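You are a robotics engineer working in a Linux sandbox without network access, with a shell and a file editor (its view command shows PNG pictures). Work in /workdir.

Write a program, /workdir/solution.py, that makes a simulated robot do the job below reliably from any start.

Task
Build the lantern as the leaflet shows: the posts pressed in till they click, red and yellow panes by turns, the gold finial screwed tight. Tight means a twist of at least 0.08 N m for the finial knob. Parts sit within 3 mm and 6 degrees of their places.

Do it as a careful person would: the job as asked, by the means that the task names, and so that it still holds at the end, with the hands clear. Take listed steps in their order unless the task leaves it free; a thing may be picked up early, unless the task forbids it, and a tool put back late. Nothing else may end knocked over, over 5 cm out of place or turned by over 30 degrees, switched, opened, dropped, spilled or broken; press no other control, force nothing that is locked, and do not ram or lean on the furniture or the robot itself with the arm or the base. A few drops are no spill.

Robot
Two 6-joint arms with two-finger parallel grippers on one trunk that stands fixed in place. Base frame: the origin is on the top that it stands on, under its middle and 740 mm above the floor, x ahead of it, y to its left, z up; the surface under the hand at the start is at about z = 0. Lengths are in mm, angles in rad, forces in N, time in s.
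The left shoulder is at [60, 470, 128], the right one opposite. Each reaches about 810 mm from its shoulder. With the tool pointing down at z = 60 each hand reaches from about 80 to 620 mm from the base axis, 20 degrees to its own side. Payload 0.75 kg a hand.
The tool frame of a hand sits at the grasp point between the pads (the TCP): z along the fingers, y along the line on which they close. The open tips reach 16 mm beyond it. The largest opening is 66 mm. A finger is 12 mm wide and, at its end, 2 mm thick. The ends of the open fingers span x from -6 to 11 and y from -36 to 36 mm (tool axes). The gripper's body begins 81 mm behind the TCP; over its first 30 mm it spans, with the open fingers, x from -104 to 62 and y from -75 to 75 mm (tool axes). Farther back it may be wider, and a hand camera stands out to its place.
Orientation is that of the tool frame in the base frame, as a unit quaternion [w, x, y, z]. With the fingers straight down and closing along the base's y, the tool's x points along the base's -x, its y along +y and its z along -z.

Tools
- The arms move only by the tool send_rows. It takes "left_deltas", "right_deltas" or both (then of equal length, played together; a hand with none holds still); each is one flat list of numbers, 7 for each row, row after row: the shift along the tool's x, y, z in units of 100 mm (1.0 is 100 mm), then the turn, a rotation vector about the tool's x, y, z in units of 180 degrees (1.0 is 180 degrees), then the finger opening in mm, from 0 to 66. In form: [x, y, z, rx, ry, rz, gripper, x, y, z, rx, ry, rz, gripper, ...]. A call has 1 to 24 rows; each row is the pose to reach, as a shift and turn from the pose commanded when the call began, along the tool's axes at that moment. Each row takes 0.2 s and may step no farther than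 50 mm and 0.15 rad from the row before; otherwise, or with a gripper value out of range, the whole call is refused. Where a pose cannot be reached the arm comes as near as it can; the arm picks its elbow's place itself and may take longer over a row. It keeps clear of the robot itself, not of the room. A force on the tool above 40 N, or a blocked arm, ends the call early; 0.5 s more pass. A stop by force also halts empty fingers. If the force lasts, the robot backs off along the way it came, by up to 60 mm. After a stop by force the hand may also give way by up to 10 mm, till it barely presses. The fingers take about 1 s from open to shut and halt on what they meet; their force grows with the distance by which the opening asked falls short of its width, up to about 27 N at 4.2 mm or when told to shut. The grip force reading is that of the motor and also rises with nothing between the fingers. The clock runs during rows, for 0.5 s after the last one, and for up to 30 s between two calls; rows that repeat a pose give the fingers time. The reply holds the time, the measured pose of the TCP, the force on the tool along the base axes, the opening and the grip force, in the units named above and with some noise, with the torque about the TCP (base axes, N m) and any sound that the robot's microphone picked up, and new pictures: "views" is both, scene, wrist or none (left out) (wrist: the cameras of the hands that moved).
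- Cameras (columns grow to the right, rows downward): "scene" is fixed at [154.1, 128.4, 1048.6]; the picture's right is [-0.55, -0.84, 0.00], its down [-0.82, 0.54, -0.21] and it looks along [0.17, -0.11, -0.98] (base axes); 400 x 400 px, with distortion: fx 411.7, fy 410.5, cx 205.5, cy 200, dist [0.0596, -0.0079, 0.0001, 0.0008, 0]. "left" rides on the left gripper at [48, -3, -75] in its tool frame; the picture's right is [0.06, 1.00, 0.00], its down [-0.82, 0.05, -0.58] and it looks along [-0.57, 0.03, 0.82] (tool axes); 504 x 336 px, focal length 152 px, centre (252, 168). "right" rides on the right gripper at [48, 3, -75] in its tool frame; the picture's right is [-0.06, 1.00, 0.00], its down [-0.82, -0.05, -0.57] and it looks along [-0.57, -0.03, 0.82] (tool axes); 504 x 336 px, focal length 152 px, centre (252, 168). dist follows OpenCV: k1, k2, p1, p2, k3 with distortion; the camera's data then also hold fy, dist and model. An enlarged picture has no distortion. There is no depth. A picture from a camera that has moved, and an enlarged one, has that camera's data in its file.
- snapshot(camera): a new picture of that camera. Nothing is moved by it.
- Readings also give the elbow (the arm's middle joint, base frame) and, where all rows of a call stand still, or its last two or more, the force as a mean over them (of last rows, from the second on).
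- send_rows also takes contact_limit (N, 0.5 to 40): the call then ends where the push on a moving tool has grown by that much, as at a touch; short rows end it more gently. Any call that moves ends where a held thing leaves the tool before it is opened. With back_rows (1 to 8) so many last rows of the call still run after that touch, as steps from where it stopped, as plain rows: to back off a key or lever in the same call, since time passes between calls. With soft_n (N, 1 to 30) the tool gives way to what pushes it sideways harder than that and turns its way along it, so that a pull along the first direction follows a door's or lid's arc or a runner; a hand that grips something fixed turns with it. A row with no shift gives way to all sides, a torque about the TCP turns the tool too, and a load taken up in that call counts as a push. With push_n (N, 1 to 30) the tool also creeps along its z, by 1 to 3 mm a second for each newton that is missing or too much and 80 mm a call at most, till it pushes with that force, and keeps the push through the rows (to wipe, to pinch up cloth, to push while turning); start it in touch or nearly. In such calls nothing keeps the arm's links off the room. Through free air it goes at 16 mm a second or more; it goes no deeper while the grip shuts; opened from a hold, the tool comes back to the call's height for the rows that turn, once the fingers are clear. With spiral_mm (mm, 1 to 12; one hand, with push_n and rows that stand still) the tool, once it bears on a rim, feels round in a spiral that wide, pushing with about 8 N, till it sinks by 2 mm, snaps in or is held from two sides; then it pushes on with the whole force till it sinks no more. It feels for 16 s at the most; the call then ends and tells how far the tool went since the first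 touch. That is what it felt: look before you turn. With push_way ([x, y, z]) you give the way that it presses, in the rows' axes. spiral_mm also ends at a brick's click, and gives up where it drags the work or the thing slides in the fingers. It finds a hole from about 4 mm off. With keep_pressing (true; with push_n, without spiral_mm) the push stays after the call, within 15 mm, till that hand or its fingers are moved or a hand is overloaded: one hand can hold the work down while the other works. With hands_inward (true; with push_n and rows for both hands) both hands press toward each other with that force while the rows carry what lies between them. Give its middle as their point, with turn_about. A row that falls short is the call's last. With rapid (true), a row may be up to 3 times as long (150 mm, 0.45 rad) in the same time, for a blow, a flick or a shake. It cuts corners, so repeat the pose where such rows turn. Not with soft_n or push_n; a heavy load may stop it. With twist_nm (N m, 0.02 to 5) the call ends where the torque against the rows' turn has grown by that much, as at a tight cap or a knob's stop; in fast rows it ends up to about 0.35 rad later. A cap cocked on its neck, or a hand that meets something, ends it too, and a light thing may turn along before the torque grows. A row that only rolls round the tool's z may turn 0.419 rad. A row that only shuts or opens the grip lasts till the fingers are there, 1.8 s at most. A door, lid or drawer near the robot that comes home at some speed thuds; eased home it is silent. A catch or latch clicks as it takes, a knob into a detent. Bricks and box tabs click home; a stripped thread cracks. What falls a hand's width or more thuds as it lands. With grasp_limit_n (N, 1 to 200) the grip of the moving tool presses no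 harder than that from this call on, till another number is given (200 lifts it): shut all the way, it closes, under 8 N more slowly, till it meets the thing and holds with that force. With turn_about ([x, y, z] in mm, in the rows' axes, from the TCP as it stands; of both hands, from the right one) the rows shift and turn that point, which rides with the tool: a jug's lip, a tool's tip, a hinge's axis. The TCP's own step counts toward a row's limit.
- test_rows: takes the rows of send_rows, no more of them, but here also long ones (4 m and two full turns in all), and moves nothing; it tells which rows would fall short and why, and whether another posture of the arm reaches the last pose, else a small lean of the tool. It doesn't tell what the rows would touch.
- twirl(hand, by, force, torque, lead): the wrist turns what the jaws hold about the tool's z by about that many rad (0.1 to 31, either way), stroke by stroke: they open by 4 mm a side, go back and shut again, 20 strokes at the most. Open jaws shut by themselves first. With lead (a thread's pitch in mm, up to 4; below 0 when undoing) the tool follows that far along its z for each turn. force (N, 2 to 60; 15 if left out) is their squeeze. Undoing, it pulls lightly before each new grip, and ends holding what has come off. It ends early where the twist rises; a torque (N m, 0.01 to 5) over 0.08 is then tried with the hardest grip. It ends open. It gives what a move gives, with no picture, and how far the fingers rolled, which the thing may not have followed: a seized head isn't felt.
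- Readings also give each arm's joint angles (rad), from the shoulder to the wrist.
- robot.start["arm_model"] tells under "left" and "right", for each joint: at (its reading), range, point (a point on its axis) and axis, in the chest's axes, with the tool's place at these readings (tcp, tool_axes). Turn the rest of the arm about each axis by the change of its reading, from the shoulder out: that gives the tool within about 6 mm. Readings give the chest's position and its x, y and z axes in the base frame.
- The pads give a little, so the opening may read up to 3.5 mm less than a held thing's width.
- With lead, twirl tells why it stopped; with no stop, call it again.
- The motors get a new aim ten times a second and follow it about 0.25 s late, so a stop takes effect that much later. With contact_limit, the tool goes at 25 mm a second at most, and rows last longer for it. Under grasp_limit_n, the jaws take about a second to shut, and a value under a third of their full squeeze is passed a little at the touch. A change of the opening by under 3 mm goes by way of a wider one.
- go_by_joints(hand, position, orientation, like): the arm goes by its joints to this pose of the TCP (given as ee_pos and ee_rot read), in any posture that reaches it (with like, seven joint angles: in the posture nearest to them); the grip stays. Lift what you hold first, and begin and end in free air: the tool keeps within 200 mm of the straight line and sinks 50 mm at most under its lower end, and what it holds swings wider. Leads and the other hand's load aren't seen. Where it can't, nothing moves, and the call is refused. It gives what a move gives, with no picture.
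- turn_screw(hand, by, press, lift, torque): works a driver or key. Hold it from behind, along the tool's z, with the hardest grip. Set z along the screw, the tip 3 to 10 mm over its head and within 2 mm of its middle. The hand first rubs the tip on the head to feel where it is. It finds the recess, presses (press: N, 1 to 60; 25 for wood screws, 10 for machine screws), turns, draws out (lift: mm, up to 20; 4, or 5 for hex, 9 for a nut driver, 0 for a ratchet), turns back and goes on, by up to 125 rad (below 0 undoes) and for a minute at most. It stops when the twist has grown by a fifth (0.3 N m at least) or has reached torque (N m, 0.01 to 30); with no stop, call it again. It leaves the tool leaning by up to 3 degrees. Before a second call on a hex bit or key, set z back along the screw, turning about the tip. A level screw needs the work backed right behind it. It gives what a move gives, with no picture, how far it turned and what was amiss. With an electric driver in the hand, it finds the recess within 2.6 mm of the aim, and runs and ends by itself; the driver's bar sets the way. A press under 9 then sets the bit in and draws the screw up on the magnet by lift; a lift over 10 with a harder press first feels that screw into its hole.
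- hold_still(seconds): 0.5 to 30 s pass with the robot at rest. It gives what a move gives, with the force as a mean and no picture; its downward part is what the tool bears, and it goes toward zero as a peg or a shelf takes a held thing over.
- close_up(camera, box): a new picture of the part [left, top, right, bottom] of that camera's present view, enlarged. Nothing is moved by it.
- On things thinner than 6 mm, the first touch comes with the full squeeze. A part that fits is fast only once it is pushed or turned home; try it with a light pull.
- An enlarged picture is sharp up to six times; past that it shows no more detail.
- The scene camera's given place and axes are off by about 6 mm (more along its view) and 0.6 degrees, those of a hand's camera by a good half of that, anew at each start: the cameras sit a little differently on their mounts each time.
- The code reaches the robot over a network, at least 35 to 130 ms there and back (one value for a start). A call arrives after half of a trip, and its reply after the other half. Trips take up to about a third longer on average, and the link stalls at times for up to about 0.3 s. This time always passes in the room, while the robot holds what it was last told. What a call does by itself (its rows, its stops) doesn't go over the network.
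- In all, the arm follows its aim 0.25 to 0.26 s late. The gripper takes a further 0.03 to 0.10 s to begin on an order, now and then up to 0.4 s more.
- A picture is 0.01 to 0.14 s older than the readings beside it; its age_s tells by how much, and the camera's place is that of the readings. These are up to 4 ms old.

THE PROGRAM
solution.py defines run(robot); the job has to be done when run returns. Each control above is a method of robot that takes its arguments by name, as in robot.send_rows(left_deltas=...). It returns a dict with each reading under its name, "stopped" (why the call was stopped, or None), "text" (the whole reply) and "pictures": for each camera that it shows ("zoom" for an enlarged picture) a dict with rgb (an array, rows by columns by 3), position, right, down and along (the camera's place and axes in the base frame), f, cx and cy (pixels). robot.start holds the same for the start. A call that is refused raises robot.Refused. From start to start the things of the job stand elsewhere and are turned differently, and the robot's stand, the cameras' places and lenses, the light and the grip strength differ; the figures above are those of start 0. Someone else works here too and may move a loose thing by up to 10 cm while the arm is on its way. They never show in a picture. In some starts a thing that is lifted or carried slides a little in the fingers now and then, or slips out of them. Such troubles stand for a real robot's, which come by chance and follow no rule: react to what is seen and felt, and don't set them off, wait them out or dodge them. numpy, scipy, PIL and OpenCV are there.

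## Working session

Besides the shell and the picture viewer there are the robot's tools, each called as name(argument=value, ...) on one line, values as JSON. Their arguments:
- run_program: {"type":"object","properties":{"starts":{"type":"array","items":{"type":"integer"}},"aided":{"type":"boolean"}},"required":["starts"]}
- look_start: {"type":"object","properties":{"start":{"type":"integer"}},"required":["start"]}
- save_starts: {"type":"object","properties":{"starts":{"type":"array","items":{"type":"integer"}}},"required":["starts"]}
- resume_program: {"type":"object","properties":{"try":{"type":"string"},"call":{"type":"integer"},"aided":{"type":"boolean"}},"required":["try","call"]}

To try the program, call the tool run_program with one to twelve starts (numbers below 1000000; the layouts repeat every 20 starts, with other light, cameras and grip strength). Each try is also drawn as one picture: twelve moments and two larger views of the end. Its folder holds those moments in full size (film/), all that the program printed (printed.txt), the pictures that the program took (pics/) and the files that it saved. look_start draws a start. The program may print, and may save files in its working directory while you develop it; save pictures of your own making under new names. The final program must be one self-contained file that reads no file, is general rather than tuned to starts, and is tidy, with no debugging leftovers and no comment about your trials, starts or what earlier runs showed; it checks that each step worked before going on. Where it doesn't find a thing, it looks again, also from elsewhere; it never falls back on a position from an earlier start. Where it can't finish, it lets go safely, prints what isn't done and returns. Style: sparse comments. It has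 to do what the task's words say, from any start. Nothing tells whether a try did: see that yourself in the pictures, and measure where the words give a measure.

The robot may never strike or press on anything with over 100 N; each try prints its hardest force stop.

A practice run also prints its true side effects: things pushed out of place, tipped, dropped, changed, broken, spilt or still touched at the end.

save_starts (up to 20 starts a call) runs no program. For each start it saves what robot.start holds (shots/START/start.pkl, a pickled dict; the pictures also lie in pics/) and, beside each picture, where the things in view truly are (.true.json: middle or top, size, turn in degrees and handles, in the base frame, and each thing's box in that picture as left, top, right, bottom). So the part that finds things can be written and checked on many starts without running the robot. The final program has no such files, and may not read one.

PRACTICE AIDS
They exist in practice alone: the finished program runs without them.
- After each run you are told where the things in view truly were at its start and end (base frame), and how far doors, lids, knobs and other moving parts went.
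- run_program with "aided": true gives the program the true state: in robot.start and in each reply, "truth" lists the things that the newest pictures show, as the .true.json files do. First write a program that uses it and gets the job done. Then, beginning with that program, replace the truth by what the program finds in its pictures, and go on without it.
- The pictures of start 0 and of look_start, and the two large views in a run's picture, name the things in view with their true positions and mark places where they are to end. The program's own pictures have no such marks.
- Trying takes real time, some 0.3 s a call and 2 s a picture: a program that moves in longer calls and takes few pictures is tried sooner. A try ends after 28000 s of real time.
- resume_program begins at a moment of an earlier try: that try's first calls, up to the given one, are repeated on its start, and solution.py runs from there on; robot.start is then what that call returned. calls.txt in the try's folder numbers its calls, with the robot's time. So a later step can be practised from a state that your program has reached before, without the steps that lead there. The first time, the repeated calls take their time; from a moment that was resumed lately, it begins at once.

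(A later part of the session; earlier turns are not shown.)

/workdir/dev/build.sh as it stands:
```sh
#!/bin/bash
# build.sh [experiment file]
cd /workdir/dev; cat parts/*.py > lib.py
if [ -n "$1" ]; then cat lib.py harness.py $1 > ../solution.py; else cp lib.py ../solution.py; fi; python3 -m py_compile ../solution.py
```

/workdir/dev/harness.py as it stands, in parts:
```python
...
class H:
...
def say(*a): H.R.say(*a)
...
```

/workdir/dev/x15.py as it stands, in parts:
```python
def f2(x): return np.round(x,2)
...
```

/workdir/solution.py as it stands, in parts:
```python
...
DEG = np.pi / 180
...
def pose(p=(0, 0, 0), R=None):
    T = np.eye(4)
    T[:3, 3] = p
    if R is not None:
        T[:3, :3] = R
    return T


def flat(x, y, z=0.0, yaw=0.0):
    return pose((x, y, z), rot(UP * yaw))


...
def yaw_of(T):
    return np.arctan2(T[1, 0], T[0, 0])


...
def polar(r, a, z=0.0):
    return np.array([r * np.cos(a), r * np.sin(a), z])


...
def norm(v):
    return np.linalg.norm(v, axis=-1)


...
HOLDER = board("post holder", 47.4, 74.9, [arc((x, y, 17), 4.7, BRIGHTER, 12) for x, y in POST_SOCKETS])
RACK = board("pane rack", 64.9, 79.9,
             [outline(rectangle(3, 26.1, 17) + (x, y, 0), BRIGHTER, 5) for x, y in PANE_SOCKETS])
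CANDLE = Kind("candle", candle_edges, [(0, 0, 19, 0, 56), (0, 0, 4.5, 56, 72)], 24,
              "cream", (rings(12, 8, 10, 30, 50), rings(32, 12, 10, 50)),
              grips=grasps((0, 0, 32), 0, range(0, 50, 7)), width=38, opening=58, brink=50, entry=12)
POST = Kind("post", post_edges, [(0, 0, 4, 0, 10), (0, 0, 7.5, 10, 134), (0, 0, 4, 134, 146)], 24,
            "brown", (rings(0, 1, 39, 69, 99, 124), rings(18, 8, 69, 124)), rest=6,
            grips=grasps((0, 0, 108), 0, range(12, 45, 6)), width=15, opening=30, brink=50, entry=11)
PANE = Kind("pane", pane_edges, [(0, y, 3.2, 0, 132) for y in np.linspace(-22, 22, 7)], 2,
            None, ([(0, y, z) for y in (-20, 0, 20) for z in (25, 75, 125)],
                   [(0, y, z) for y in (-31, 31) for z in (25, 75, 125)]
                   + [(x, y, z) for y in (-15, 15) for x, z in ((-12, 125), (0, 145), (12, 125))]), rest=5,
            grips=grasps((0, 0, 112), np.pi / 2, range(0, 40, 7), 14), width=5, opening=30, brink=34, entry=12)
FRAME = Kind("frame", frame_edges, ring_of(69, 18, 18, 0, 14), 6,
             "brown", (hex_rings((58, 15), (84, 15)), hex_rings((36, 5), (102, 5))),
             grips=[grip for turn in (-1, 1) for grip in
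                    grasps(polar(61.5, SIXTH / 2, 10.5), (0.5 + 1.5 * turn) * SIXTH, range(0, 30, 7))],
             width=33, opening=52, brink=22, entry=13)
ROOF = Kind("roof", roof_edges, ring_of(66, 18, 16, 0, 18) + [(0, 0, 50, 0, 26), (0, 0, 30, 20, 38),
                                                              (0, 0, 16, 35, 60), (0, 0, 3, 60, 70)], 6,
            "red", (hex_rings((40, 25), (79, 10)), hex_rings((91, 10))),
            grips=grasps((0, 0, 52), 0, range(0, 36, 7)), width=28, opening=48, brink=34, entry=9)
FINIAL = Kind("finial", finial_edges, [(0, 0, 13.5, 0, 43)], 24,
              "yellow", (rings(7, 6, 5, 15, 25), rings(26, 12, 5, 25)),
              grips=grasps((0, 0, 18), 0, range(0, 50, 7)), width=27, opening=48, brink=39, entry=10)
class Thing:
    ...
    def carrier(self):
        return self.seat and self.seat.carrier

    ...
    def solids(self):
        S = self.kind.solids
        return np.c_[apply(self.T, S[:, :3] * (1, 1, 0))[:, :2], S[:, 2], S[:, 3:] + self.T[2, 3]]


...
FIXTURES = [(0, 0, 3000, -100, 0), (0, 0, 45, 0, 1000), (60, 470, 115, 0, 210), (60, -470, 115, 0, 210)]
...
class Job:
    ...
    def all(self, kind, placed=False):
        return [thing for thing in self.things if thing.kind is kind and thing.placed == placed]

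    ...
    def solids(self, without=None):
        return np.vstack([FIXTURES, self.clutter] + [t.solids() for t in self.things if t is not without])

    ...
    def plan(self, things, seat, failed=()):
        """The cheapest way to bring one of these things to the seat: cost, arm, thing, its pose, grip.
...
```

run_program(starts=[79,80,81,82,83,84,85,86,87,88,89,90])

```text
start 79: the program ran to its end; ended at 1351 s after 812 calls; force stops 0; side effects: none; picture: runs/044_start79/film.png
truly, at the start (base frame, mm): electric candle middle [520.0, -72.0, 36.0], turned 146.0 degrees; red pane middle [418.0, -187.0, 71.0], turned -94.0 degrees; yellow pane middle [409.0, -267.0, 71.0], turned -94.0 degrees; red pane middle [459.0, -190.0, 71.0], turned -94.0 degrees; yellow pane middle [454.0, -270.0, 71.0], turned -94.0 degrees; red pane middle [504.0, -194.0, 71.0], turned -94.0 degrees; yellow pane middle [498.0, -274.0, 71.0], turned -94.0 degrees; lantern frame middle [152.0, 212.0, 7.0], turned 86.0 degrees; lantern roof middle [272.0, -415.0, 35.0], turned -82.0 degrees; lantern post middle [469.0, 123.0, 79.0], turned 93.0 degrees; lantern post middle [472.0, 71.0, 79.0], turned 93.0 degrees; lantern post middle [475.0, 19.0, 79.0], turned 93.0 degrees; lantern post middle [521.0, 126.0, 79.0], turned 93.0 degrees; lantern post middle [524.0, 74.0, 79.0], turned 93.0 degrees; lantern post middle [527.0, 22.0, 79.0], turned 93.0 degrees; finial knob middle [406.0, 79.0, 22.0], turned -167.0 degrees
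truly, at the end (base frame, mm): electric candle middle [285.0, -70.0, 54.0], turned 161.0 degrees; red pane middle [314.0, -20.0, 84.0], turned -30.0 degrees; red pane middle [226.0, -70.0, 84.0], turned -90.0 degrees; red pane middle [315.0, -121.0, 84.0], turned -150.0 degrees; lantern frame middle [285.0, -71.0, 159.0], turned 90.0 degrees; lantern roof middle [285.0, -71.0, 192.0], turned -30.0 degrees; lantern post middle [344.0, -104.0, 92.0], turned 75.0 degrees; lantern post middle [226.0, -104.0, 92.0], turned 60.0 degrees; lantern post middle [285.0, -138.0, 92.0], turned 105.0 degrees; lantern post middle [226.0, -36.0, 92.0], turned 60.0 degrees; finial knob middle [285.0, -71.0, 239.0], turned 162.0 degrees; front stop middle [264.0, 400.0, 30.0], turned -90.0 degrees; front stop middle [264.0, 468.0, 30.0], turned -90.0 degrees; small yellow cup middle [350.0, 372.0, 30.0], turned -65.0 degrees; small red cup middle [350.0, 460.0, 30.0], turned -90.0 degrees; yellow price ticket middle [216.0, 400.0, 23.0], turned -90.0 degrees
The lantern is built.

start 80: the program ran to its end; ended at 1479 s after 899 calls; force stops 0; side effects: none; picture: runs/044_start80/film.png
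truly, at the start (base frame, mm): electric candle middle [451.0, -21.0, 36.0], turned -78.0 degrees; red pane middle [397.0, -265.0, 71.0], turned -86.0 degrees; yellow pane middle [399.0, -345.0, 71.0], turned -86.0 degrees; red pane middle [438.0, -262.0, 71.0], turned -86.0 degrees; yellow pane middle [443.0, -342.0, 71.0], turned -86.0 degrees; red pane middle [483.0, -260.0, 71.0], turned -86.0 degrees; yellow pane middle [488.0, -339.0, 71.0], turned -86.0 degrees; lantern frame middle [191.0, 188.0, 7.0], turned -35.0 degrees; lantern roof middle [187.0, -296.0, 35.0], turned 13.0 degrees; lantern post middle [404.0, 239.0, 79.0], turned 110.0 degrees; lantern post middle [422.0, 190.0, 79.0], turned 110.0 degrees; lantern post middle [440.0, 142.0, 79.0], turned 110.0 degrees; lantern post middle [453.0, 257.0, 79.0], turned 110.0 degrees; lantern post middle [471.0, 208.0, 79.0], turned 110.0 degrees; lantern post middle [489.0, 160.0, 79.0], turned 110.0 degrees; finial knob middle [326.0, -220.0, 22.0], turned 84.0 degrees
truly, at the end (base frame, mm): electric candle middle [285.0, -70.0, 54.0], turned -63.0 degrees; yellow pane middle [255.0, -19.0, 84.0], turned -150.0 degrees; red pane middle [315.0, -121.0, 84.0], turned -150.0 degrees; lantern frame middle [285.0, -70.0, 159.0], turned -30.0 degrees; lantern roof middle [285.0, -70.0, 192.0], turned 30.0 degrees; lantern post middle [285.0, -138.0, 92.0], turned 76.0 degrees; lantern post middle [344.0, -104.0, 92.0], turned 87.0 degrees; lantern post middle [226.0, -105.0, 92.0], turned 61.0 degrees; lantern post middle [284.0, -2.0, 92.0], turned 87.0 degrees; lantern post middle [226.0, -37.0, 92.0], turned 75.0 degrees; finial knob middle [285.0, -70.0, 239.0], turned 83.0 degrees; front stop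 middle [264.0, 400.0, 30.0], turned -90.0 degrees; front stop middle [264.0, 468.0, 30.0], turned -90.0 degrees; small yellow cup middle [350.0, 372.0, 30.0], turned -65.0 degrees; small red cup middle [350.0, 460.0, 30.0], turned -90.0 degrees; yellow price ticket middle [216.0, 400.0, 23.0], turned -90.0 degrees
The lantern is built.

start 81: the program ran to its end; ended at 1345 s after 768 calls; force stops 0; side effects: none; picture: runs/044_start81/film.png
truly, at the start (base frame, mm): electric candle middle [489.0, 118.0, 36.0], turned -14.0 degrees; red pane middle [376.0, -261.0, 71.0], turned -73.0 degrees; yellow pane middle [396.0, -339.0, 71.0], turned -73.0 degrees; red pane middle [416.0, -249.0, 71.0], turned -73.0 degrees; yellow pane middle [439.0, -325.0, 71.0], turned -73.0 degrees; red pane middle [459.0, -236.0, 71.0], turned -73.0 degrees; yellow pane middle [482.0, -312.0, 71.0], turned -73.0 degrees; lantern frame middle [157.0, 164.0, 7.0], turned 99.0 degrees; lantern roof middle [188.0, -290.0, 35.0], turned -18.0 degrees; lantern post middle [363.0, 243.0, 79.0], turned 96.0 degrees; lantern post middle [369.0, 192.0, 79.0], turned 96.0 degrees; lantern post middle [374.0, 140.0, 79.0], turned 96.0 degrees; lantern post middle [414.0, 249.0, 79.0], turned 96.0 degrees; lantern post middle [420.0, 197.0, 79.0], turned 96.0 degrees; lantern post middle [426.0, 146.0, 79.0], turned 96.0 degrees; finial knob middle [288.0, 124.0, 22.0], turned -159.0 degrees
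truly, at the end (base frame, mm): red pane middle [226.0, -69.0, 84.0], turned -90.0 degrees; yellow pane middle [255.0, -121.0, 84.0], turned -30.0 degrees; red pane middle [315.0, -121.0, 84.0], turned -150.0 degrees; lantern frame middle [285.0, -69.0, 159.0], turned 89.0 degrees; lantern roof middle [285.0, -69.0, 192.0], turned 29.0 degrees; lantern post middle [285.0, -138.0, 92.0], turned 29.0 degrees; lantern post middle [344.0, -104.0, 92.0], turned 85.0 degrees; lantern post middle [226.0, -36.0, 92.0], turned 71.0 degrees; lantern post middle [226.0, -104.0, 92.0], turned 60.0 degrees; lantern post middle [344.0, -36.0, 92.0], turned 75.0 degrees; finial knob middle [285.0, -69.0, 239.0], turned -156.0 degrees; front stop middle [264.0, 400.0, 30.0], turned -90.0 degrees; front stop middle [264.0, 468.0, 30.0], turned -90.0 degrees; small yellow cup middle [350.0, 372.0, 30.0], turned -65.0 degrees; small red cup middle [350.0, 460.0, 30.0], turned -90.0 degrees; yellow price ticket middle [216.0, 400.0, 23.0], turned -90.0 degrees
The lantern is built.

start 82: the program ran to its end; ended at 1449 s after 815 calls; force stops 0; side effects: none; picture: runs/044_start82/film.png
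truly, at the start (base frame, mm): electric candle middle [432.0, -78.0, 36.0], turned -50.0 degrees; red pane middle [405.0, -268.0, 71.0], turned -72.0 degrees; yellow pane middle [426.0, -345.0, 71.0], turned -72.0 degrees; red pane middle [444.0, -255.0, 71.0], turned -72.0 degrees; yellow pane middle [469.0, -331.0, 71.0], turned -72.0 degrees; red pane middle [487.0, -241.0, 71.0], turned -72.0 degrees; yellow pane middle [512.0, -317.0, 71.0], turned -72.0 degrees; lantern frame middle [143.0, 247.0, 7.0], turned 169.0 degrees; lantern roof middle [230.0, -251.0, 35.0], turned 111.0 degrees; lantern post middle [397.0, 263.0, 79.0], turned 68.0 degrees; lantern post middle [378.0, 215.0, 79.0], turned 68.0 degrees; lantern post middle [359.0, 166.0, 79.0], turned 68.0 degrees; lantern post middle [445.0, 244.0, 79.0], turned 68.0 degrees; lantern post middle [426.0, 196.0, 79.0], turned 68.0 degrees; lantern post middle [407.0, 147.0, 79.0], turned 68.0 degrees; finial knob middle [410.0, 64.0, 22.0], turned -83.0 degrees
truly, at the end (base frame, mm): electric candle middle [286.0, -18.0, 54.0], turned -36.0 degrees; red pane middle [227.0, -19.0, 84.0], turned -90.0 degrees; red pane middle [315.0, -70.0, 84.0], turned -150.0 degrees; yellow pane middle [256.0, -70.0, 84.0], turned -30.0 degrees; lantern frame middle [286.0, -19.0, 159.0], turned 90.0 degrees; lantern roof middle [287.0, -19.0, 192.0], turned 150.0 degrees; lantern post middle [344.0, -53.0, 92.0], turned 44.0 degrees; lantern post middle [286.0, -87.0, 92.0], turned 43.0 degrees; lantern post middle [227.0, -53.0, 92.0], turned 29.0 degrees; lantern post middle [344.0, 15.0, 92.0], turned 30.0 degrees; lantern post middle [227.0, 15.0, 92.0], turned 30.0 degrees; finial knob middle [287.0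, -19.0, 239.0], turned -69.0 degrees; front stop middle [264.0, 450.0, 30.0], turned -90.0 degrees; yellow price ticket middle [216.0, 450.0, 23.0], turned -90.0 degrees; small yellow cup middle [350.0, 422.0, 30.0], turned -65.0 degrees; front stop middle [264.0, 518.0, 30.0], turned -90.0 degrees
The lantern is built.

start 83: the program ran to its end; ended at 1410 s after 812 calls; force stops 0; side effects: none; picture: runs/044_start83/film.png
truly, at the start (base frame, mm): electric candle middle [483.0, 278.0, 36.0], turned -163.0 degrees; red pane middle [322.0, -210.0, 71.0], turned -81.0 degrees; yellow pane middle [331.0, -289.0, 71.0], turned -81.0 degrees; red pane middle [363.0, -203.0, 71.0], turned -81.0 degrees; yellow pane middle [375.0, -282.0, 71.0], turned -81.0 degrees; red pane middle [407.0, -196.0, 71.0], turned -81.0 degrees; yellow pane middle [420.0, -275.0, 71.0], turned -81.0 degrees; lantern frame middle [207.0, 237.0, 7.0], turned -84.0 degrees; lantern roof middle [60.0, -227.0, 35.0], turned 1.0 degrees; lantern post middle [341.0, 268.0, 79.0], turned 101.0 degrees; lantern post middle [351.0, 217.0, 79.0], turned 101.0 degrees; lantern post middle [360.0, 166.0, 79.0], turned 101.0 degrees; lantern post middle [392.0, 278.0, 79.0], turned 101.0 degrees; lantern post middle [402.0, 227.0, 79.0], turned 101.0 degrees; lantern post middle [412.0, 176.0, 79.0], turned 101.0 degrees; finial knob middle [243.0, -182.0, 22.0], turned -169.0 degrees
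truly, at the end (base frame, mm): electric candle middle [286.0, -20.0, 54.0], turned 152.0 degrees; yellow pane middle [258.0, 32.0, 84.0], turned -151.0 degrees; red pane middle [227.0, -19.0, 84.0], turned -91.0 degrees; red pane middle [315.0, -71.0, 84.0], turned -151.0 degrees; lantern frame middle [286.0, -19.0, 159.0], turned -91.0 degrees; lantern roof middle [286.0, -19.0, 192.0], turned 30.0 degrees; lantern post middle [285.0, -88.0, 92.0], turned 59.0 degrees; lantern post middle [227.0, -53.0, 92.0], turned 59.0 degrees; lantern post middle [228.0, 15.0, 92.0], turned 73.0 degrees; lantern post middle [345.0, -54.0, 92.0], turned 66.0 degrees; lantern post middle [345.0, 14.0, 92.0], turned 74.0 degrees; lantern post middle [287.0, 48.0, 92.0], turned 74.0 degrees; finial knob middle [286.0, -19.0, 239.0], turned -154.0 degrees; front stop middle [264.0, 450.0, 30.0], turned -90.0 degrees; small yellow cup middle [350.0, 422.0, 30.0], turned -65.0 degrees; yellow price ticket middle [216.0, 450.0, 23.0], turned -90.0 degrees
The lantern is built.

start 84: the program ran to its end; ended at 1434 s after 836 calls; force stops 0; side effects: none; picture: runs/044_start84/film.png
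truly, at the start (base frame, mm): electric candle middle [607.0, 242.0, 36.0], turned -68.0 degrees; red pane middle [403.0, -292.0, 71.0], turned -99.0 degrees; yellow pane middle [387.0, -370.0, 71.0], turned -99.0 degrees; red pane middle [445.0, -299.0, 71.0], turned -99.0 degrees; yellow pane middle [432.0, -378.0, 71.0], turned -99.0 degrees; red pane middle [489.0, -306.0, 71.0], turned -99.0 degrees; yellow pane middle [476.0, -385.0, 71.0], turned -99.0 degrees; lantern frame middle [184.0, 174.0, 7.0], turned -162.0 degrees; lantern roof middle [137.0, -305.0, 35.0], turned 161.0 degrees; lantern post middle [385.0, 274.0, 79.0], turned 77.0 degrees; lantern post middle [373.0, 223.0, 79.0], turned 77.0 degrees; lantern post middle [361.0, 172.0, 79.0], turned 77.0 degrees; lantern post middle [436.0, 262.0, 79.0], turned 77.0 degrees; lantern post middle [424.0, 211.0, 79.0], turned 77.0 degrees; lantern post middle [412.0, 160.0, 79.0], turned 77.0 degrees; finial knob middle [452.0, 95.0, 22.0], turned 101.0 degrees
truly, at the end (base frame, mm): electric candle middle [285.0, -71.0, 54.0], turned -114.0 degrees; yellow pane middle [255.0, -19.0, 84.0], turned -150.0 degrees; yellow pane middle [255.0, -121.0, 84.0], turned 150.0 degrees; red pane middle [315.0, -121.0, 84.0], turned -150.0 degrees; lantern frame middle [285.0, -70.0, 159.0], turned -150.0 degrees; lantern roof middle [286.0, -71.0, 192.0], turned -150.0 degrees; lantern post middle [226.0, -104.0, 92.0], turned 30.0 degrees; lantern post middle [285.0, -138.0, 92.0], turned 29.0 degrees; lantern post middle [344.0, -104.0, 92.0], turned 61.0 degrees; lantern post middle [344.0, -36.0, 92.0], turned 42.0 degrees; lantern post middle [226.0, -36.0, 92.0], turned 45.0 degrees; lantern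 post middle [285.0, -2.0, 92.0], turned 61.0 degrees; finial knob middle [286.0, -71.0, 239.0], turned 86.0 degrees; front stop middle [264.0, 400.0, 30.0], turned -90.0 degrees; front stop middle [264.0, 468.0, 30.0], turned -90.0 degrees; yellow price ticket middle [216.0, 400.0, 23.0], turned -90.0 degrees
The lantern is built.

start 85: the program ran to its end; ended at 1326 s after 756 calls; force stops 0; side effects: none; picture: runs/044_start85/film.png
truly, at the start (base frame, mm): electric candle middle [414.0, -71.0, 36.0], turned 130.0 degrees; red pane middle [371.0, -285.0, 71.0], turned -87.0 degrees; yellow pane middle [372.0, -365.0, 71.0], turned -87.0 degrees; red pane middle [412.0, -282.0, 71.0], turned -87.0 degrees; yellow pane middle [417.0, -362.0, 71.0], turned -87.0 degrees; red pane middle [457.0, -280.0, 71.0], turned -87.0 degrees; yellow pane middle [462.0, -360.0, 71.0], turned -87.0 degrees; lantern frame middle [183.0, 154.0, 7.0], turned -69.0 degrees; lantern roof middle [182.0, -282.0, 35.0], turned 82.0 degrees; lantern post middle [475.0, 181.0, 79.0], turned 87.0 degrees; lantern post middle [472.0, 129.0, 79.0], turned 87.0 degrees; lantern post middle [469.0, 78.0, 79.0], turned 87.0 degrees; lantern post middle [527.0, 178.0, 79.0], turned 87.0 degrees; lantern post middle [524.0, 126.0, 79.0], turned 87.0 degrees; lantern post middle [521.0, 74.0, 79.0], turned 87.0 degrees; finial knob middle [523.0, -292.0, 22.0], turned 38.0 degrees
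truly, at the end (base frame, mm): electric candle middle [285.0, -70.0, 54.0], turned 145.0 degrees; red pane middle [314.0, -19.0, 84.0], turned -29.0 degrees; yellow pane middle [255.0, -20.0, 84.0], turned -149.0 degrees; red pane middle [226.0, -71.0, 84.0], turned -89.0 degrees; yellow pane middle [255.0, -122.0, 84.0], turned 151.0 degrees; red pane middle [315.0, -121.0, 84.0], turned -149.0 degrees; lantern frame middle [285.0, -70.0, 159.0], turned -89.0 degrees; lantern roof middle [285.0, -69.0, 192.0], turned 31.0 degrees; lantern post middle [285.0, -139.0, 92.0], turned 46.0 degrees; lantern post middle [226.0, -105.0, 92.0], turned 47.0 degrees; lantern post middle [343.0, -36.0, 92.0], turned 76.0 degrees; lantern post middle [344.0, -104.0, 92.0], turned 62.0 degrees; lantern post middle [225.0, -37.0, 92.0], turned 47.0 degrees; lantern post middle [284.0, -3.0, 92.0], turned 61.0 degrees; finial knob middle [285.0, -69.0, 239.0], turned 85.0 degrees; front stop middle [264.0, 400.0, 30.0], turned -90.0 degrees
The lantern is built.

start 86: the program ran to its end; ended at 1312 s after 741 calls; force stops 0; side effects: none; picture: runs/044_start86/film.png
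truly, at the start (base frame, mm): electric candle middle [356.0, -208.0, 36.0], turned 52.0 degrees; red pane middle [373.0, -326.0, 71.0], turned -88.0 degrees; yellow pane middle [373.0, -406.0, 71.0], turned -88.0 degrees; red pane middle [414.0, -325.0, 71.0], turned -88.0 degrees; yellow pane middle [418.0, -405.0, 71.0], turned -88.0 degrees; red pane middle [459.0, -323.0, 71.0], turned -88.0 degrees; yellow pane middle [463.0, -403.0, 71.0], turned -88.0 degrees; lantern frame middle [157.0, 181.0, 7.0], turned -1.0 degrees; lantern roof middle [64.0, -194.0, 35.0], turned 17.0 degrees; lantern post middle [394.0, 217.0, 79.0], turned 88.0 degrees; lantern post middle [393.0, 165.0, 79.0], turned 88.0 degrees; lantern post middle [391.0, 113.0, 79.0], turned 88.0 degrees; lantern post middle [446.0, 215.0, 79.0], turned 88.0 degrees; lantern post middle [445.0, 163.0, 79.0], turned 88.0 degrees; lantern post middle [443.0, 111.0, 79.0], turned 88.0 degrees; finial knob middle [547.0, 193.0, 22.0], turned -162.0 degrees
truly, at the end (base frame, mm): red pane middle [227.0, -69.0, 84.0], turned -91.0 degrees; yellow pane middle [256.0, -121.0, 84.0], turned -31.0 degrees; red pane middle [315.0, -121.0, 84.0], turned -151.0 degrees; lantern frame middle [287.0, -70.0, 159.0], turned 29.0 degrees; lantern roof middle [287.0, -70.0, 192.0], turned 30.0 degrees; lantern post middle [285.0, -138.0, 92.0], turned 45.0 degrees; lantern post middle [227.0, -104.0, 92.0], turned 59.0 degrees; lantern post middle [345.0, -37.0, 92.0], turned 74.0 degrees; lantern post middle [345.0, -105.0, 92.0], turned 60.0 degrees; lantern post middle [228.0, -36.0, 92.0], turned 44.0 degrees; finial knob middle [287.0, -70.0, 239.0], turned 167.0 degrees; front stop middle [264.0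, 400.0, 30.0], turned -90.0 degrees; front stop middle [264.0, 468.0, 30.0], turned -90.0 degrees; yellow price ticket middle [216.0, 400.0, 23.0], turned -90.0 degrees; small yellow cup middle [350.0, 372.0, 30.0], turned -65.0 degrees; red price ticket middle [216.0, 468.0, 23.0], turned -90.0 degrees
The lantern is built.

start 87: the program ran to its end; ended at 1407 s after 800 calls; force stops 0; side effects: none; picture: runs/044_start87/film.png
truly, at the start (base frame, mm): electric candle middle [521.0, -91.0, 36.0], turned -180.0 degrees; red pane middle [438.0, -228.0, 71.0], turned -102.0 degrees; yellow pane middle [418.0, -305.0, 71.0], turned -102.0 degrees; red pane middle [479.0, -237.0, 71.0], turned -102.0 degrees; yellow pane middle [462.0, -315.0, 71.0], turned -102.0 degrees; red pane middle [523.0, -246.0, 71.0], turned -102.0 degrees; yellow pane middle [506.0, -324.0, 71.0], turned -102.0 degrees; lantern frame middle [135.0, 219.0, 7.0], turned 2.0 degrees; lantern roof middle [102.0, -282.0, 35.0], turned 100.0 degrees; lantern post middle [394.0, 264.0, 79.0], turned 94.0 degrees; lantern post middle [398.0, 212.0, 79.0], turned 94.0 degrees; lantern post middle [401.0, 160.0, 79.0], turned 94.0 degrees; lantern post middle [446.0, 267.0, 79.0], turned 94.0 degrees; lantern post middle [449.0, 215.0, 79.0], turned 94.0 degrees; lantern post middle [453.0, 163.0, 79.0], turned 94.0 degrees; finial knob middle [545.0, 230.0, 22.0], turned -5.0 degrees
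truly, at the end (base frame, mm): electric candle middle [285.0, -19.0, 54.0], turned -135.0 degrees; red pane middle [315.0, 31.0, 84.0], turned -30.0 degrees; yellow pane middle [255.0, -71.0, 84.0], turned -30.0 degrees; red pane middle [314.0, -70.0, 84.0], turned -150.0 degrees; lantern frame middle [285.0, -19.0, 159.0], turned 30.0 degrees; lantern roof middle [285.0, -19.0, 192.0], turned 149.0 degrees; lantern post middle [285.0, -88.0, 92.0], turned 45.0 degrees; lantern post middle [226.0, -54.0, 92.0], turned 60.0 degrees; lantern post middle [344.0, 14.0, 92.0], turned 75.0 degrees; lantern post middle [344.0, -54.0, 92.0], turned 61.0 degrees; lantern post middle [226.0, 14.0, 92.0], turned 45.0 degrees; finial knob middle [285.0, -19.0, 239.0], turned -36.0 degrees; front stop middle [264.0, 450.0, 30.0], turned -90.0 degrees; small yellow cup middle [350.0, 422.0, 30.0], turned -65.0 degrees; yellow price ticket middle [216.0, 450.0, 23.0], turned -90.0 degrees; small red cup middle [350.0, 510.0, 30.0], turned -90.0 degrees
The lantern is built.

start 88: the program ran to its end; ended at 1419 s after 826 calls; force stops 0; side effects: none; picture: runs/044_start88/film.png
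truly, at the start (base frame, mm): electric candle middle [503.0, 333.0, 36.0], turned 8.0 degrees; red pane middle [398.0, -258.0, 71.0], turned -64.0 degrees; yellow pane middle [429.0, -331.0, 71.0], turned -64.0 degrees; red pane middle [435.0, -240.0, 71.0], turned -64.0 degrees; yellow pane middle [470.0, -312.0, 71.0], turned -64.0 degrees; red pane middle [476.0, -220.0, 71.0], turned -64.0 degrees; yellow pane middle [510.0, -292.0, 71.0], turned -64.0 degrees; lantern frame middle [229.0, 231.0, 7.0], turned 88.0 degrees; lantern roof middle [69.0, -204.0, 35.0], turned -153.0 degrees; lantern post middle [385.0, 228.0, 79.0], turned 92.0 degrees; lantern post middle [387.0, 176.0, 79.0], turned 92.0 degrees; lantern post middle [388.0, 124.0, 79.0], turned 92.0 degrees; lantern post middle [437.0, 230.0, 79.0], turned 92.0 degrees; lantern post middle [439.0, 178.0, 79.0], turned 92.0 degrees; lantern post middle [440.0, 126.0, 79.0], turned 92.0 degrees; finial knob middle [514.0, 49.0, 22.0], turned -9.0 degrees
truly, at the end (base frame, mm): electric candle middle [285.0, -20.0, 54.0], turned -82.0 degrees; yellow pane middle [255.0, -71.0, 84.0], turned 150.0 degrees; red pane middle [226.0, -20.0, 84.0], turned -90.0 degrees; red pane middle [315.0, -71.0, 84.0], turned -150.0 degrees; lantern frame middle [285.0, -20.0, 159.0], turned 89.0 degrees; lantern roof middle [286.0, -19.0, 192.0], turned -151.0 degrees; lantern post middle [285.0, -88.0, 92.0], turned 61.0 degrees; lantern post middle [344.0, -54.0, 92.0], turned 75.0 degrees; lantern post middle [226.0, -54.0, 92.0], turned 60.0 degrees; lantern post middle [344.0, 14.0, 92.0], turned 61.0 degrees; lantern post middle [226.0, 14.0, 92.0], turned 60.0 degrees; finial knob middle [286.0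, -19.0, 239.0], turned -26.0 degrees; front stop middle [264.0, 450.0, 30.0], turned -90.0 degrees; small yellow cup middle [350.0, 422.0, 30.0], turned -65.0 degrees; yellow price ticket middle [216.0, 450.0, 23.0], turned -90.0 degrees; front stop middle [264.0, 518.0, 30.0], turned -90.0 degrees
The lantern is built.

start 89: the program ran to its end; ended at 1255 s after 731 calls; force stops 0; side effects: none; picture: runs/044_start89/film.png
truly, at the start (base frame, mm): electric candle middle [430.0, -119.0, 36.0], turned 116.0 degrees; red pane middle [361.0, -295.0, 71.0], turned -117.0 degrees; yellow pane middle [322.0, -365.0, 71.0], turned -117.0 degrees; red pane middle [398.0, -314.0, 71.0], turned -117.0 degrees; yellow pane middle [362.0, -386.0, 71.0], turned -117.0 degrees; red pane middle [438.0, -334.0, 71.0], turned -117.0 degrees; yellow pane middle [402.0, -406.0, 71.0], turned -117.0 degrees; lantern frame middle [183.0, 207.0, 7.0], turned 66.0 degrees; lantern roof middle [156.0, -287.0, 35.0], turned -30.0 degrees; lantern post middle [377.0, 244.0, 79.0], turned 94.0 degrees; lantern post middle [380.0, 192.0, 79.0], turned 94.0 degrees; lantern post middle [383.0, 140.0, 79.0], turned 94.0 degrees; lantern post middle [429.0, 248.0, 79.0], turned 94.0 degrees; lantern post middle [432.0, 196.0, 79.0], turned 94.0 degrees; lantern post middle [435.0, 144.0, 79.0], turned 94.0 degrees; finial knob middle [631.0, -292.0, 22.0], turned -163.0 degrees
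truly, at the end (base frame, mm): electric candle middle [286.0, -70.0, 54.0], turned 131.0 degrees; red pane middle [315.0, -19.0, 84.0], turned -30.0 degrees; yellow pane middle [256.0, -19.0, 84.0], turned -150.0 degrees; red pane middle [226.0, -70.0, 84.0], turned -90.0 degrees; red pane middle [315.0, -121.0, 84.0], turned -150.0 degrees; lantern frame middle [286.0, -69.0, 159.0], turned 90.0 degrees; lantern roof middle [286.0, -69.0, 192.0], turned 31.0 degrees; lantern post middle [285.0, -138.0, 92.0], turned 60.0 degrees; lantern post middle [344.0, -104.0, 92.0], turned 75.0 degrees; lantern post middle [226.0, -104.0, 92.0], turned 60.0 degrees; lantern post middle [344.0, -36.0, 92.0], turned 60.0 degrees; lantern post middle [226.0, -36.0, 92.0], turned 61.0 degrees; lantern post middle [285.0, -2.0, 92.0], turned 75.0 degrees; finial knob middle [286.0, -69.0, 239.0], turned -118.0 degrees; front stop middle [264.0, 400.0, 30.0], turned -90.0 degrees; front stop middle [264.0, 468.0, 30.0], turned -90.0 degrees
The lantern is built.

start 90: the program ran to its end; ended at 1371 s after 758 calls; force stops 0; side effects: none; picture: runs/044_start90/film.png
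truly, at the start (base frame, mm): red pane middle [418.0, -300.0, 71.0], turned -91.0 degrees; yellow pane middle [413.0, -380.0, 71.0], turned -91.0 degrees; red pane middle [459.0, -301.0, 71.0], turned -91.0 degrees; yellow pane middle [458.0, -381.0, 71.0], turned -91.0 degrees; red pane middle [504.0, -302.0, 71.0], turned -91.0 degrees; yellow pane middle [503.0, -382.0, 71.0], turned -91.0 degrees; lantern frame middle [150.0, 222.0, 7.0], turned 59.0 degrees; lantern roof middle [85.0, -195.0, 35.0], turned 107.0 degrees; lantern post middle [404.0, 273.0, 79.0], turned 79.0 degrees; lantern post middle [394.0, 222.0, 79.0], turned 79.0 degrees; lantern post middle [385.0, 171.0, 79.0], turned 79.0 degrees; lantern post middle [455.0, 263.0, 79.0], turned 79.0 degrees; lantern post middle [446.0, 212.0, 79.0], turned 79.0 degrees; lantern post middle [436.0, 161.0, 79.0], turned 79.0 degrees; finial knob middle [402.0, -150.0, 22.0], turned -36.0 degrees; lantern base middle [285.0, -70.0, 15.0], turned -90.0 degrees
truly, at the end (base frame, mm): electric candle middle [285.0, -70.0, 54.0], turned -159.0 degrees; red pane middle [226.0, -70.0, 84.0], turned -90.0 degrees; yellow pane middle [256.0, -121.0, 84.0], turned 150.0 degrees; red pane middle [315.0, -120.0, 84.0], turned -150.0 degrees; lantern frame middle [285.0, -69.0, 159.0], turned 90.0 degrees; lantern roof middle [286.0, -69.0, 192.0], turned 30.0 degrees; lantern post middle [285.0, -138.0, 92.0], turned 30.0 degrees; lantern post middle [344.0, -103.0, 92.0], turned 60.0 degrees; lantern post middle [226.0, -104.0, 92.0], turned 45.0 degrees; lantern post middle [344.0, -35.0, 92.0], turned 45.0 degrees; lantern post middle [226.0, -36.0, 92.0], turned 46.0 degrees; finial knob middle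 [286.0, -69.0, 239.0], turned -66.0 degrees; front stop middle [264.0, 400.0, 30.0], turned -90.0 degrees; front stop middle [264.0, 468.0, 30.0], turned -90.0 degrees; yellow price ticket middle [216.0, 400.0, 23.0], turned -90.0 degrees; small yellow cup middle [350.0, 372.0, 30.0], turned -65.0 degrees
The lantern is built.
```

```bash
cd /workdir/runs; grep -n -B6 -A22 "left the tool; the commanded pose is now the measured one$" 028_start2/trace.txt | cut -c1-200; echo; grep -n -B4 -A40 "left the tool; the commanded pose is now the measured one$" 025_start10/trace.txt | cut -c1-200; ls 028_start2 025_start10; grep -i "thud" */trace.txt | head
```

```text
408-[690 1056s]   peck -2.98 off [ 1.12 -2.18]
409-[695 1062s]   peck 0.98 off [ 1.37 -1.18]
410-[699 1069s]   fit sight_load finial slack 3 moved [ 1.01  1.24 -1.5 ] [-0.28 -0.56  0.08] share 0.11 good 10 at [401.09 117.39  89.78]
411-[699 1069s]   fit sight_load finial slack 3 moved [ 0.06  3.13 -1.16] [-0.09  0.24  0.12] share 0.20 good 18 at [400.14 119.29  90.12]
412-[699 1069s]   same 8
413-[699 1069s] load [-2.01  2.4  -1.17 -0.23  0.12  0.12] False
414:[700 1074s]    <send_rows>  stopped in row 7 (left hand): the held thing left the tool; the commanded pose is now the measured one
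415-[700 1074s] TROUBLE left arm stopped: stopped in row 7 (left hand): the held thing left the tool; the commanded pose is now the measured one ['new', 'line_up', 'travel', 'follow', 'send']
416-[713 1090s] find finial 0.27 [401.28  90.66] 0
417-[745 1138s] find finial 0.49 [362.5 404.5] 0
418-[745 1138s] TROUBLE the finial is not to be seen ['put_finial', 'install', 'install', 'recover', 'search_for']
419-[745 1138s] checkpoint fail
420-[749 1148s] real time 1464 cpu 70

271-[581 932s]   fit sight roof slack 6 moved [ 1.   -0.15  0.02] [0.07 0.05 3.8 ] share 0.93 good 188 at [  91.5  -196.15    0.02]
272-[583 934s]   fit sight roof slack 2.5 moved [0.17 0.07 0.11] [0.01 0.04 0.04] share 0.93 good 168 at [  91.67 -196.09    0.13]
273-[585 939s] take roof red right True gap 27.1 lean 7 hold dev [ 0.11  0.28  0.47 -0.12 -0.32 -0.1 ]
274-[587 941s]   fit measure_hold roof slack 3 moved [ 0.85 -0.05  0.04] [-0.07 -0.08  0.1 ] share 0.90 good 117 at [  91.12 -195.26   29.87]
275:[588 944s]    <send_rows>  stopped in row 9 (right hand): the held thing left the tool; the commanded pose is now the measured one
276-[588 944s] TROUBLE right arm stopped: stopped in row 9 (right hand): the held thing left the tool; the commanded pose is now the measured one ['new', 'line_up', 'travel', 'follow', 'send']
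277-[601 960s] find roof 0.61 [ 102.25 -191.24] -32
278-[604 964s]   fit sight frame slack 5 moved [-0.07  0.25  0.03] [-0.07 -0.    0.13] share 0.96 good 186 at [291.11 -70.82 152.03]
279-[607 970s]   fit sight roof slack 6 moved [4.53 4.97 0.38] [0.01 0.02 6.79] share 0.07 good 14 at [ 106.78 -186.27   30.21]
280-[607 970s] take roof red right False gap 47.7 lean 7 hold dev 
281-[618 984s] find roof 0.61 [ 102.72 -190.77] 0
282-[621 988s]   fit sight roof slack 6 moved [-4.61 -5.33 -0.84] [ 0.01  0.11 -2.09] share 0.06 good 12 at [  98.11 -196.09   28.99]
283-[621 988s] take roof red right False gap 47.7 lean 7 hold dev 
284-[632 1002s] find roof 0.61 [ 103.2  -191.79] -2
285-[635 1006s]   fit sight roof slack 6 moved [ 1.8   5.33 -0.63] [-0.   -0.07  5.83] share 0.05 good 11 at [ 105.   -186.46   29.2 ]
286-[635 1006s] take roof red right False gap 47.7 lean 7 hold dev 
287-[646 1020s] find roof 0.61 [ 103.67 -191.32] 0
288-[649 1024s]   fit sight roof slack 6 moved [-2.02 -6.51 -0.33] [-0.02 -0.02  6.43] share 0.07 good 13 at [ 101.65 -197.83   29.5 ]
289-[649 1024s] take roof red right False gap 47.7 lean 7 hold dev 
290-[660 1039s] find roof 0.61 [ 104.15 -190.84] 2
291-[663 1043s]   fit sight roof slack 6 moved [-0.54 -5.84 -1.47] [-0.07 -0.05 -0.69] share 0.06 good 12 at [ 103.6  -196.68   28.36]
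292-[663 1043s] take roof red right False gap 47.7 lean 7 hold dev 
293-[674 1057s] find roof 0.61 [ 103.12 -190.37] 0
294-[677 1061s]   fit sight roof slack 6 moved [ 4.62  4.95 -0.2 ] [-0.02 -0.    5.37] share 0.06 good 13 at [ 107.74 -185.42   29.63]
295-[677 1061s] take roof red right False gap 47.7 lean 7 hold dev 
296-[688 1075s] find roof 0.61 [ 103.59 -189.9 ] 0
297-[688 1075s] TROUBLE cannot get hold of the roof ['build', 'put_roof', 'install', 'install', 'fetch']
298-[688 1075s] checkpoint fail
299-[692 1082s] real time 1343 cpu 50
025_start10:
calls.txt
cp_0.pkl
cp_1.pkl
cp_10.pkl
cp_11.pkl
cp_12.pkl
cp_13.pkl
cp_14.pkl
cp_2.pkl
cp_3.pkl
cp_4.pkl
cp_5.pkl
cp_6.pkl
cp_8.pkl
cp_9.pkl
cp_fail.pkl
film
film.png
log.pkl
notes.pkl
pics
printed.txt
solution.py
trace.txt

028_start2:
calls.txt
cp_0.pkl
cp_1.pkl
cp_10.pkl
cp_11.pkl
cp_12.pkl
cp_13.pkl
cp_14.pkl
cp_15.pkl
cp_2.pkl
cp_3.pkl
cp_4.pkl
cp_5.pkl
cp_6.pkl
cp_8.pkl
cp_9.pkl
cp_fail.pkl
film
film.png
log.pkl
notes.pkl
pics
printed.txt
solution.py
trace.txt
```

View /workdir/runs/028_start2/film.png

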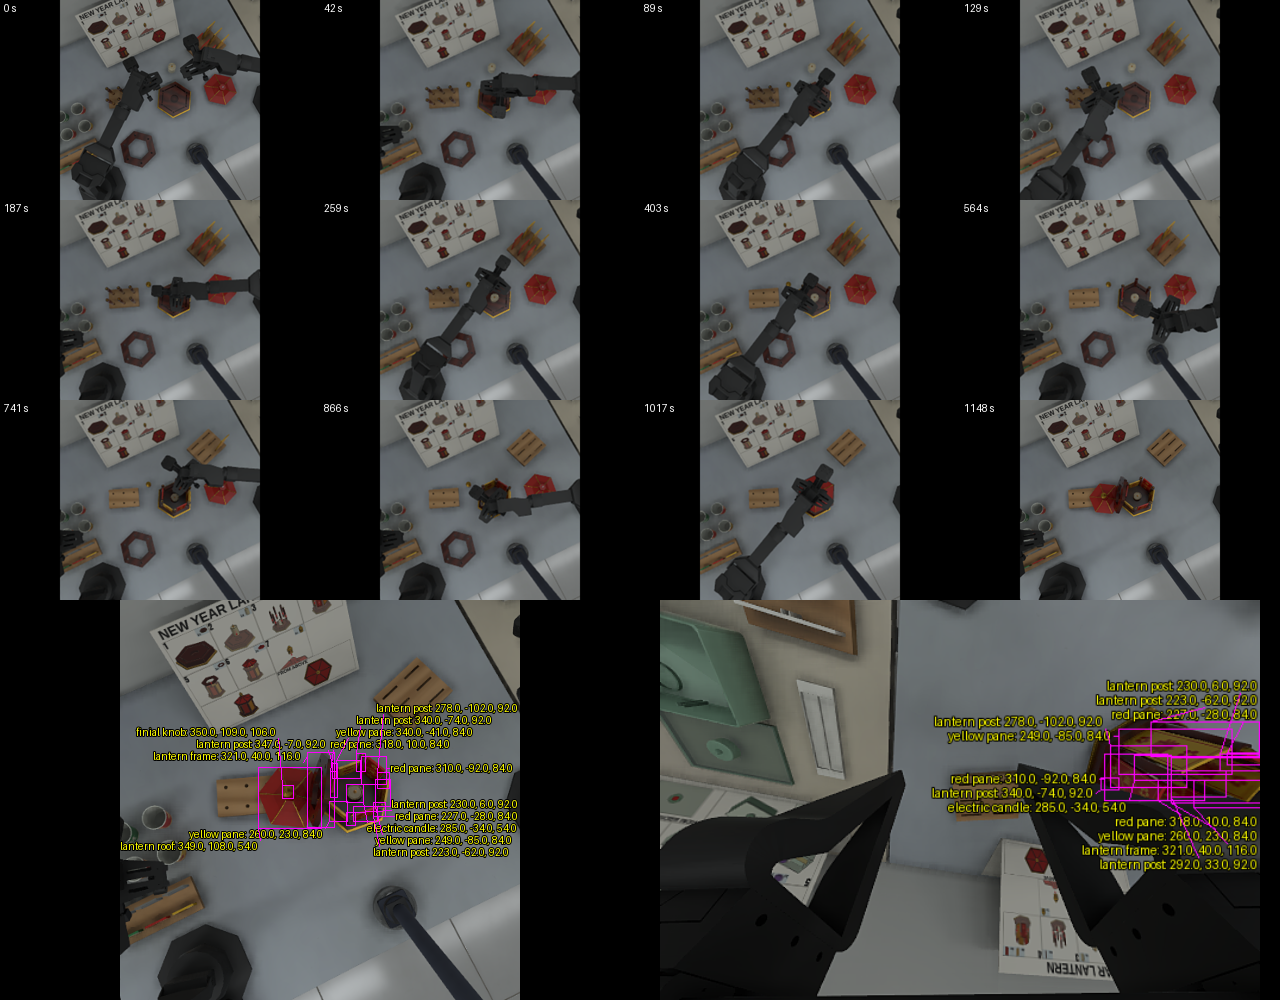

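View /workdir/runs/025_start10/film.png

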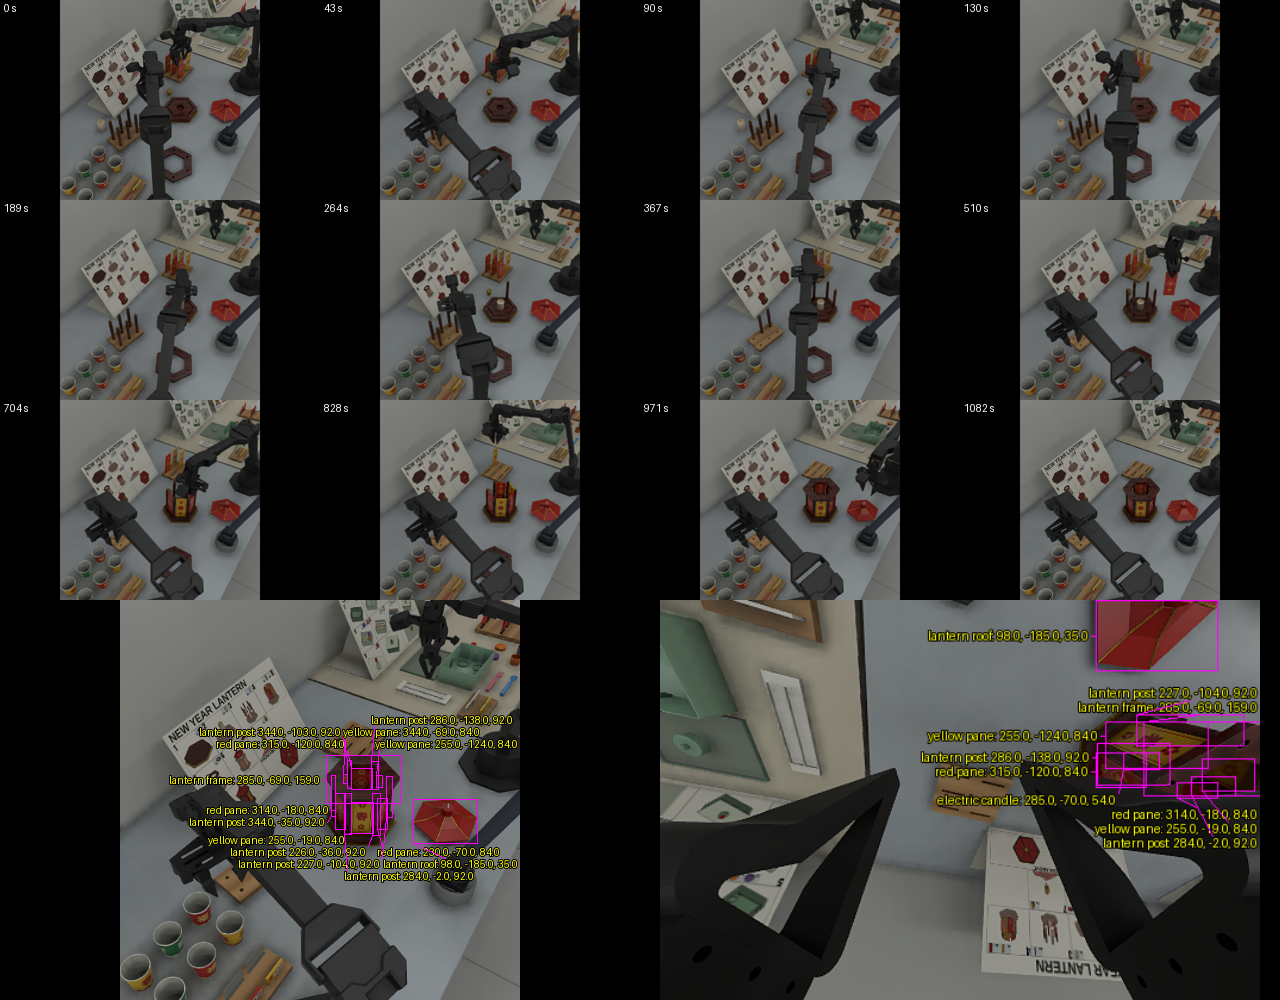

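```bash
cd /workdir/dev; cat x20.py | tail -30; grep -n -B8 -A12 "the finial is not to be seen" ../runs/029_start23/trace.txt | head -50 | cut -c1-200
```

```text
    n=sum(t.placed for t in job.things)
    if sys._getframe(1).f_code.co_name!='pass_on' and not(things[0].kind is PANE and things[0].carrier is job.base): checkpoint(job,str(n))
    say('=== install',things[0].kind.name,n)
    return _install(job,things,seat)
Job.install=install
def body(job):
    for k in range(2):
        try:
            job.build(); print('done'); break
        except Trouble as e:
            print('Trouble',e); checkpoint(job,'fail%d'%k)
        finally: job.withdraw()
    print('time',H.R.last['time'],'placed',sum(t.placed for t in job.things))
run=guarded(body)
@after(Job,'fit_load')
def _(fit,job,arm,sights,hold,turns,give):
    v,shape=sights[0]; name=('slide ' if give[0]<.5 else 'sight_load ')+arm.load.kind.name
    H.R.note('fit',name,v,moved(fit.T,shape(apply(inv(fit.T),v.T[:3,3]))),arm.held(),fit.T,fit.share,fit.seen)
    say('  fit',name,len(turns),'share %.2f good %d'%(fit.share,fit.good))
_cc=Job.check_carrier
FAKED=set()
def check_carrier(job,arm,carrier,turn=0):
    n=sum(t.placed for t in job.things); key=int(abs(H.R.start['left_ee_pos'][0])*10)%4
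    if n=={0:13,1:14,2:15}.get(key) and not FAKED:
        FAKED.add(n); say('FAKE shift of the base',n,f2(job.base.T[:3,3]))
        job.move_carrier(job.base,pose((35,-30,0))@job.base.T)
    return _cc(job,arm,carrier,turn)
Job.check_carrier=check_carrier
@after(Job,'trace_base')
def _(r,job,arm): say('trace_base',f2(job.base.T[:3,3]),yaw_of(job.base.T)/DEG)
462-[773 1199s] checkpoint 15
463-[773 1199s] === install finial 15
464-[776 1202s]   fit sight roof slack 5 moved [-0.92 -0.86  0.19] [ 0.22  0.1  -1.08] share 0.75 good 164 at [284.69 -18.79 157.19]
465-[779 1206s]   fit sight roof slack 6 moved [ 0.28 -0.39 -0.24] [ 0.11 -0.01  0.01] share 0.70 good 129 at [284.96 -19.17 156.76]
466-[780 1206s]   fit sight finial slack 6 moved [1.7  2.66 0.01] [-0.  0. -0.] share 0.19 good 15 at [286.67 -16.52 223.01]
467-[780 1206s] take finial yellow right False gap 47.8 lean 21 hold dev 
468-[791 1222s] find finial 0.37 [287.46 -14.17] 0
469-[825 1276s] find finial 0.4 [164.5 325.5] 0
470:[825 1276s] TROUBLE the finial is not to be seen ['put_finial', 'install', 'install', 'fetch', 'search_for']
471-[825 1276s] checkpoint fail0
472-[827 1282s] checkpoint 15
473-[827 1282s] === install finial 15
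474-[830 1287s]   fit sight roof slack 5 moved [-0.53  0.08  0.8 ] [0.18 0.14 0.03] share 0.82 good 154 at [284.44 -19.1  157.8 ]
475-[833 1291s]   fit sight roof slack 6 moved [ 0.59 -0.01 -0.6 ] [ 0.01  0.01 -0.01] share 0.78 good 109 at [285.03 -19.1  156.4 ]
476-[834 1291s]   fit sight finial slack 6 moved [1.75 2.67 0.03] [-0.01 -0.01  0.  ] share 0.23 good 18 at [286.77 -16.43 223.03]
477-[834 1291s] take finial yellow right False gap 47.8 lean 21 hold dev 
478-[845 1306s] find finial 0.37 [287.53 -13.1 ] 0
479-[879 1360s] find finial 0.37 [287.5 -14. ] 0
480:[879 1360s] TROUBLE the finial is not to be seen ['put_finial', 'install', 'install', 'fetch', 'search_for']
481-[879 1360s] checkpoint fail1
482-[881 1367s] real time 1818 cpu 94
```

```bash
cd /workdir/dev; cp x15.py x21.py; cat >> x21.py <<'E'
_fetch=Job.fetch
FAKED=set()
def fetch(job,things,seat):
    kind=things[0].kind; seed=int(abs(H.R.start['left_ee_pos'][0])*10); rng=np.random.default_rng(seed+len(FAKED))
    t=things[0]; go=False
    if kind in (CANDLE,FRAME,ROOF,FINIAL) and kind not in FAKED and not t.carrier: go=True; group=[t]
    if kind in (POST,PANE) and kind not in FAKED and seed%2 and t.carrier.kind in (RACK,HOLDER) and len(job.all(kind))==1+(seed//2)%6:
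        go=True; t=t.carrier; group=[t]+[u for u in job.things if u.carrier is t]
    if go:
        FAKED.add(kind)
        others=np.vstack([FIXTURES[1:],job.clutter]+[u.solids() for u in job.things if u not in group])
        for _ in range(200):
            d=polar(rng.uniform(25,100),rng.uniform(0,7)); c=t.T[:3,3]*(1,1,0)
            M=pose(c+d)@flat(0,0,0,rng.uniform(-0.4,0.4))@pose(-c)
            S=Thing(t.kind,M@t.T).solids()
            if (norm(S[:,None,:2]-others[:,:2])-S[:,None,2]-others[:,2]).min()>25:
                old=[u.T for u in group]
                for u in group: u.T=M@u.T
                if job.plan(things,seat)[0]<6:
                    say('FAKE shift',t.kind.name,len(group),f2(c),f2(d),round(yaw_of(M)/DEG)); break
                for u,T in zip(group,old): u.T=T
    return _fetch(job,things,seat)
Job.fetch=fetch
E
./build.sh x21.py; grep -c . ../solution.py; for s in ../runs/025_* ../runs/028_* ../runs/029_*; do grep " find " $s/trace.txt | tail -n +7 | awk -v s=$s '{print s,$0}' | head -2; done | cut -c1-120 | head -40
```

```text
1702
../runs/025_start10 [601 960s] find roof 0.61 [ 102.25 -191.24] -32
../runs/025_start10 [618 984s] find roof 0.61 [ 102.72 -190.77] 0
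../runs/028_start17 [376 611s] find pane 0.49 [ 303.62 -246.94] 15
../runs/028_start19 [366 589s] find pane 0.23 [ 262.71 -198.55] -25
../runs/028_start19 [400 643s] find pane 0.2 [ 592.6 -184.4] 19
../runs/028_start2 [713 1090s] find finial 0.27 [401.28  90.66] 0
../runs/028_start2 [745 1138s] find finial 0.49 [362.5 404.5] 0
../runs/029_start23 [791 1222s] find finial 0.37 [287.46 -14.17] 0
../runs/029_start23 [825 1276s] find finial 0.4 [164.5 325.5] 0
../runs/029_start25 [595 930s] find frame 0.74 [158.5 228. ] 0
../runs/029_start26 [334 538s] find post 0.29 [449.   107.02] 0
../runs/029_start26 [366 588s] find post 0.31 [452.  159.5] 0
../runs/029_start31 [127 202s] find roof 0.87 [ 122. -231.] -3
../runs/029_start31 [127 202s] find frame 0.33 [ 80. 175.] -9
```

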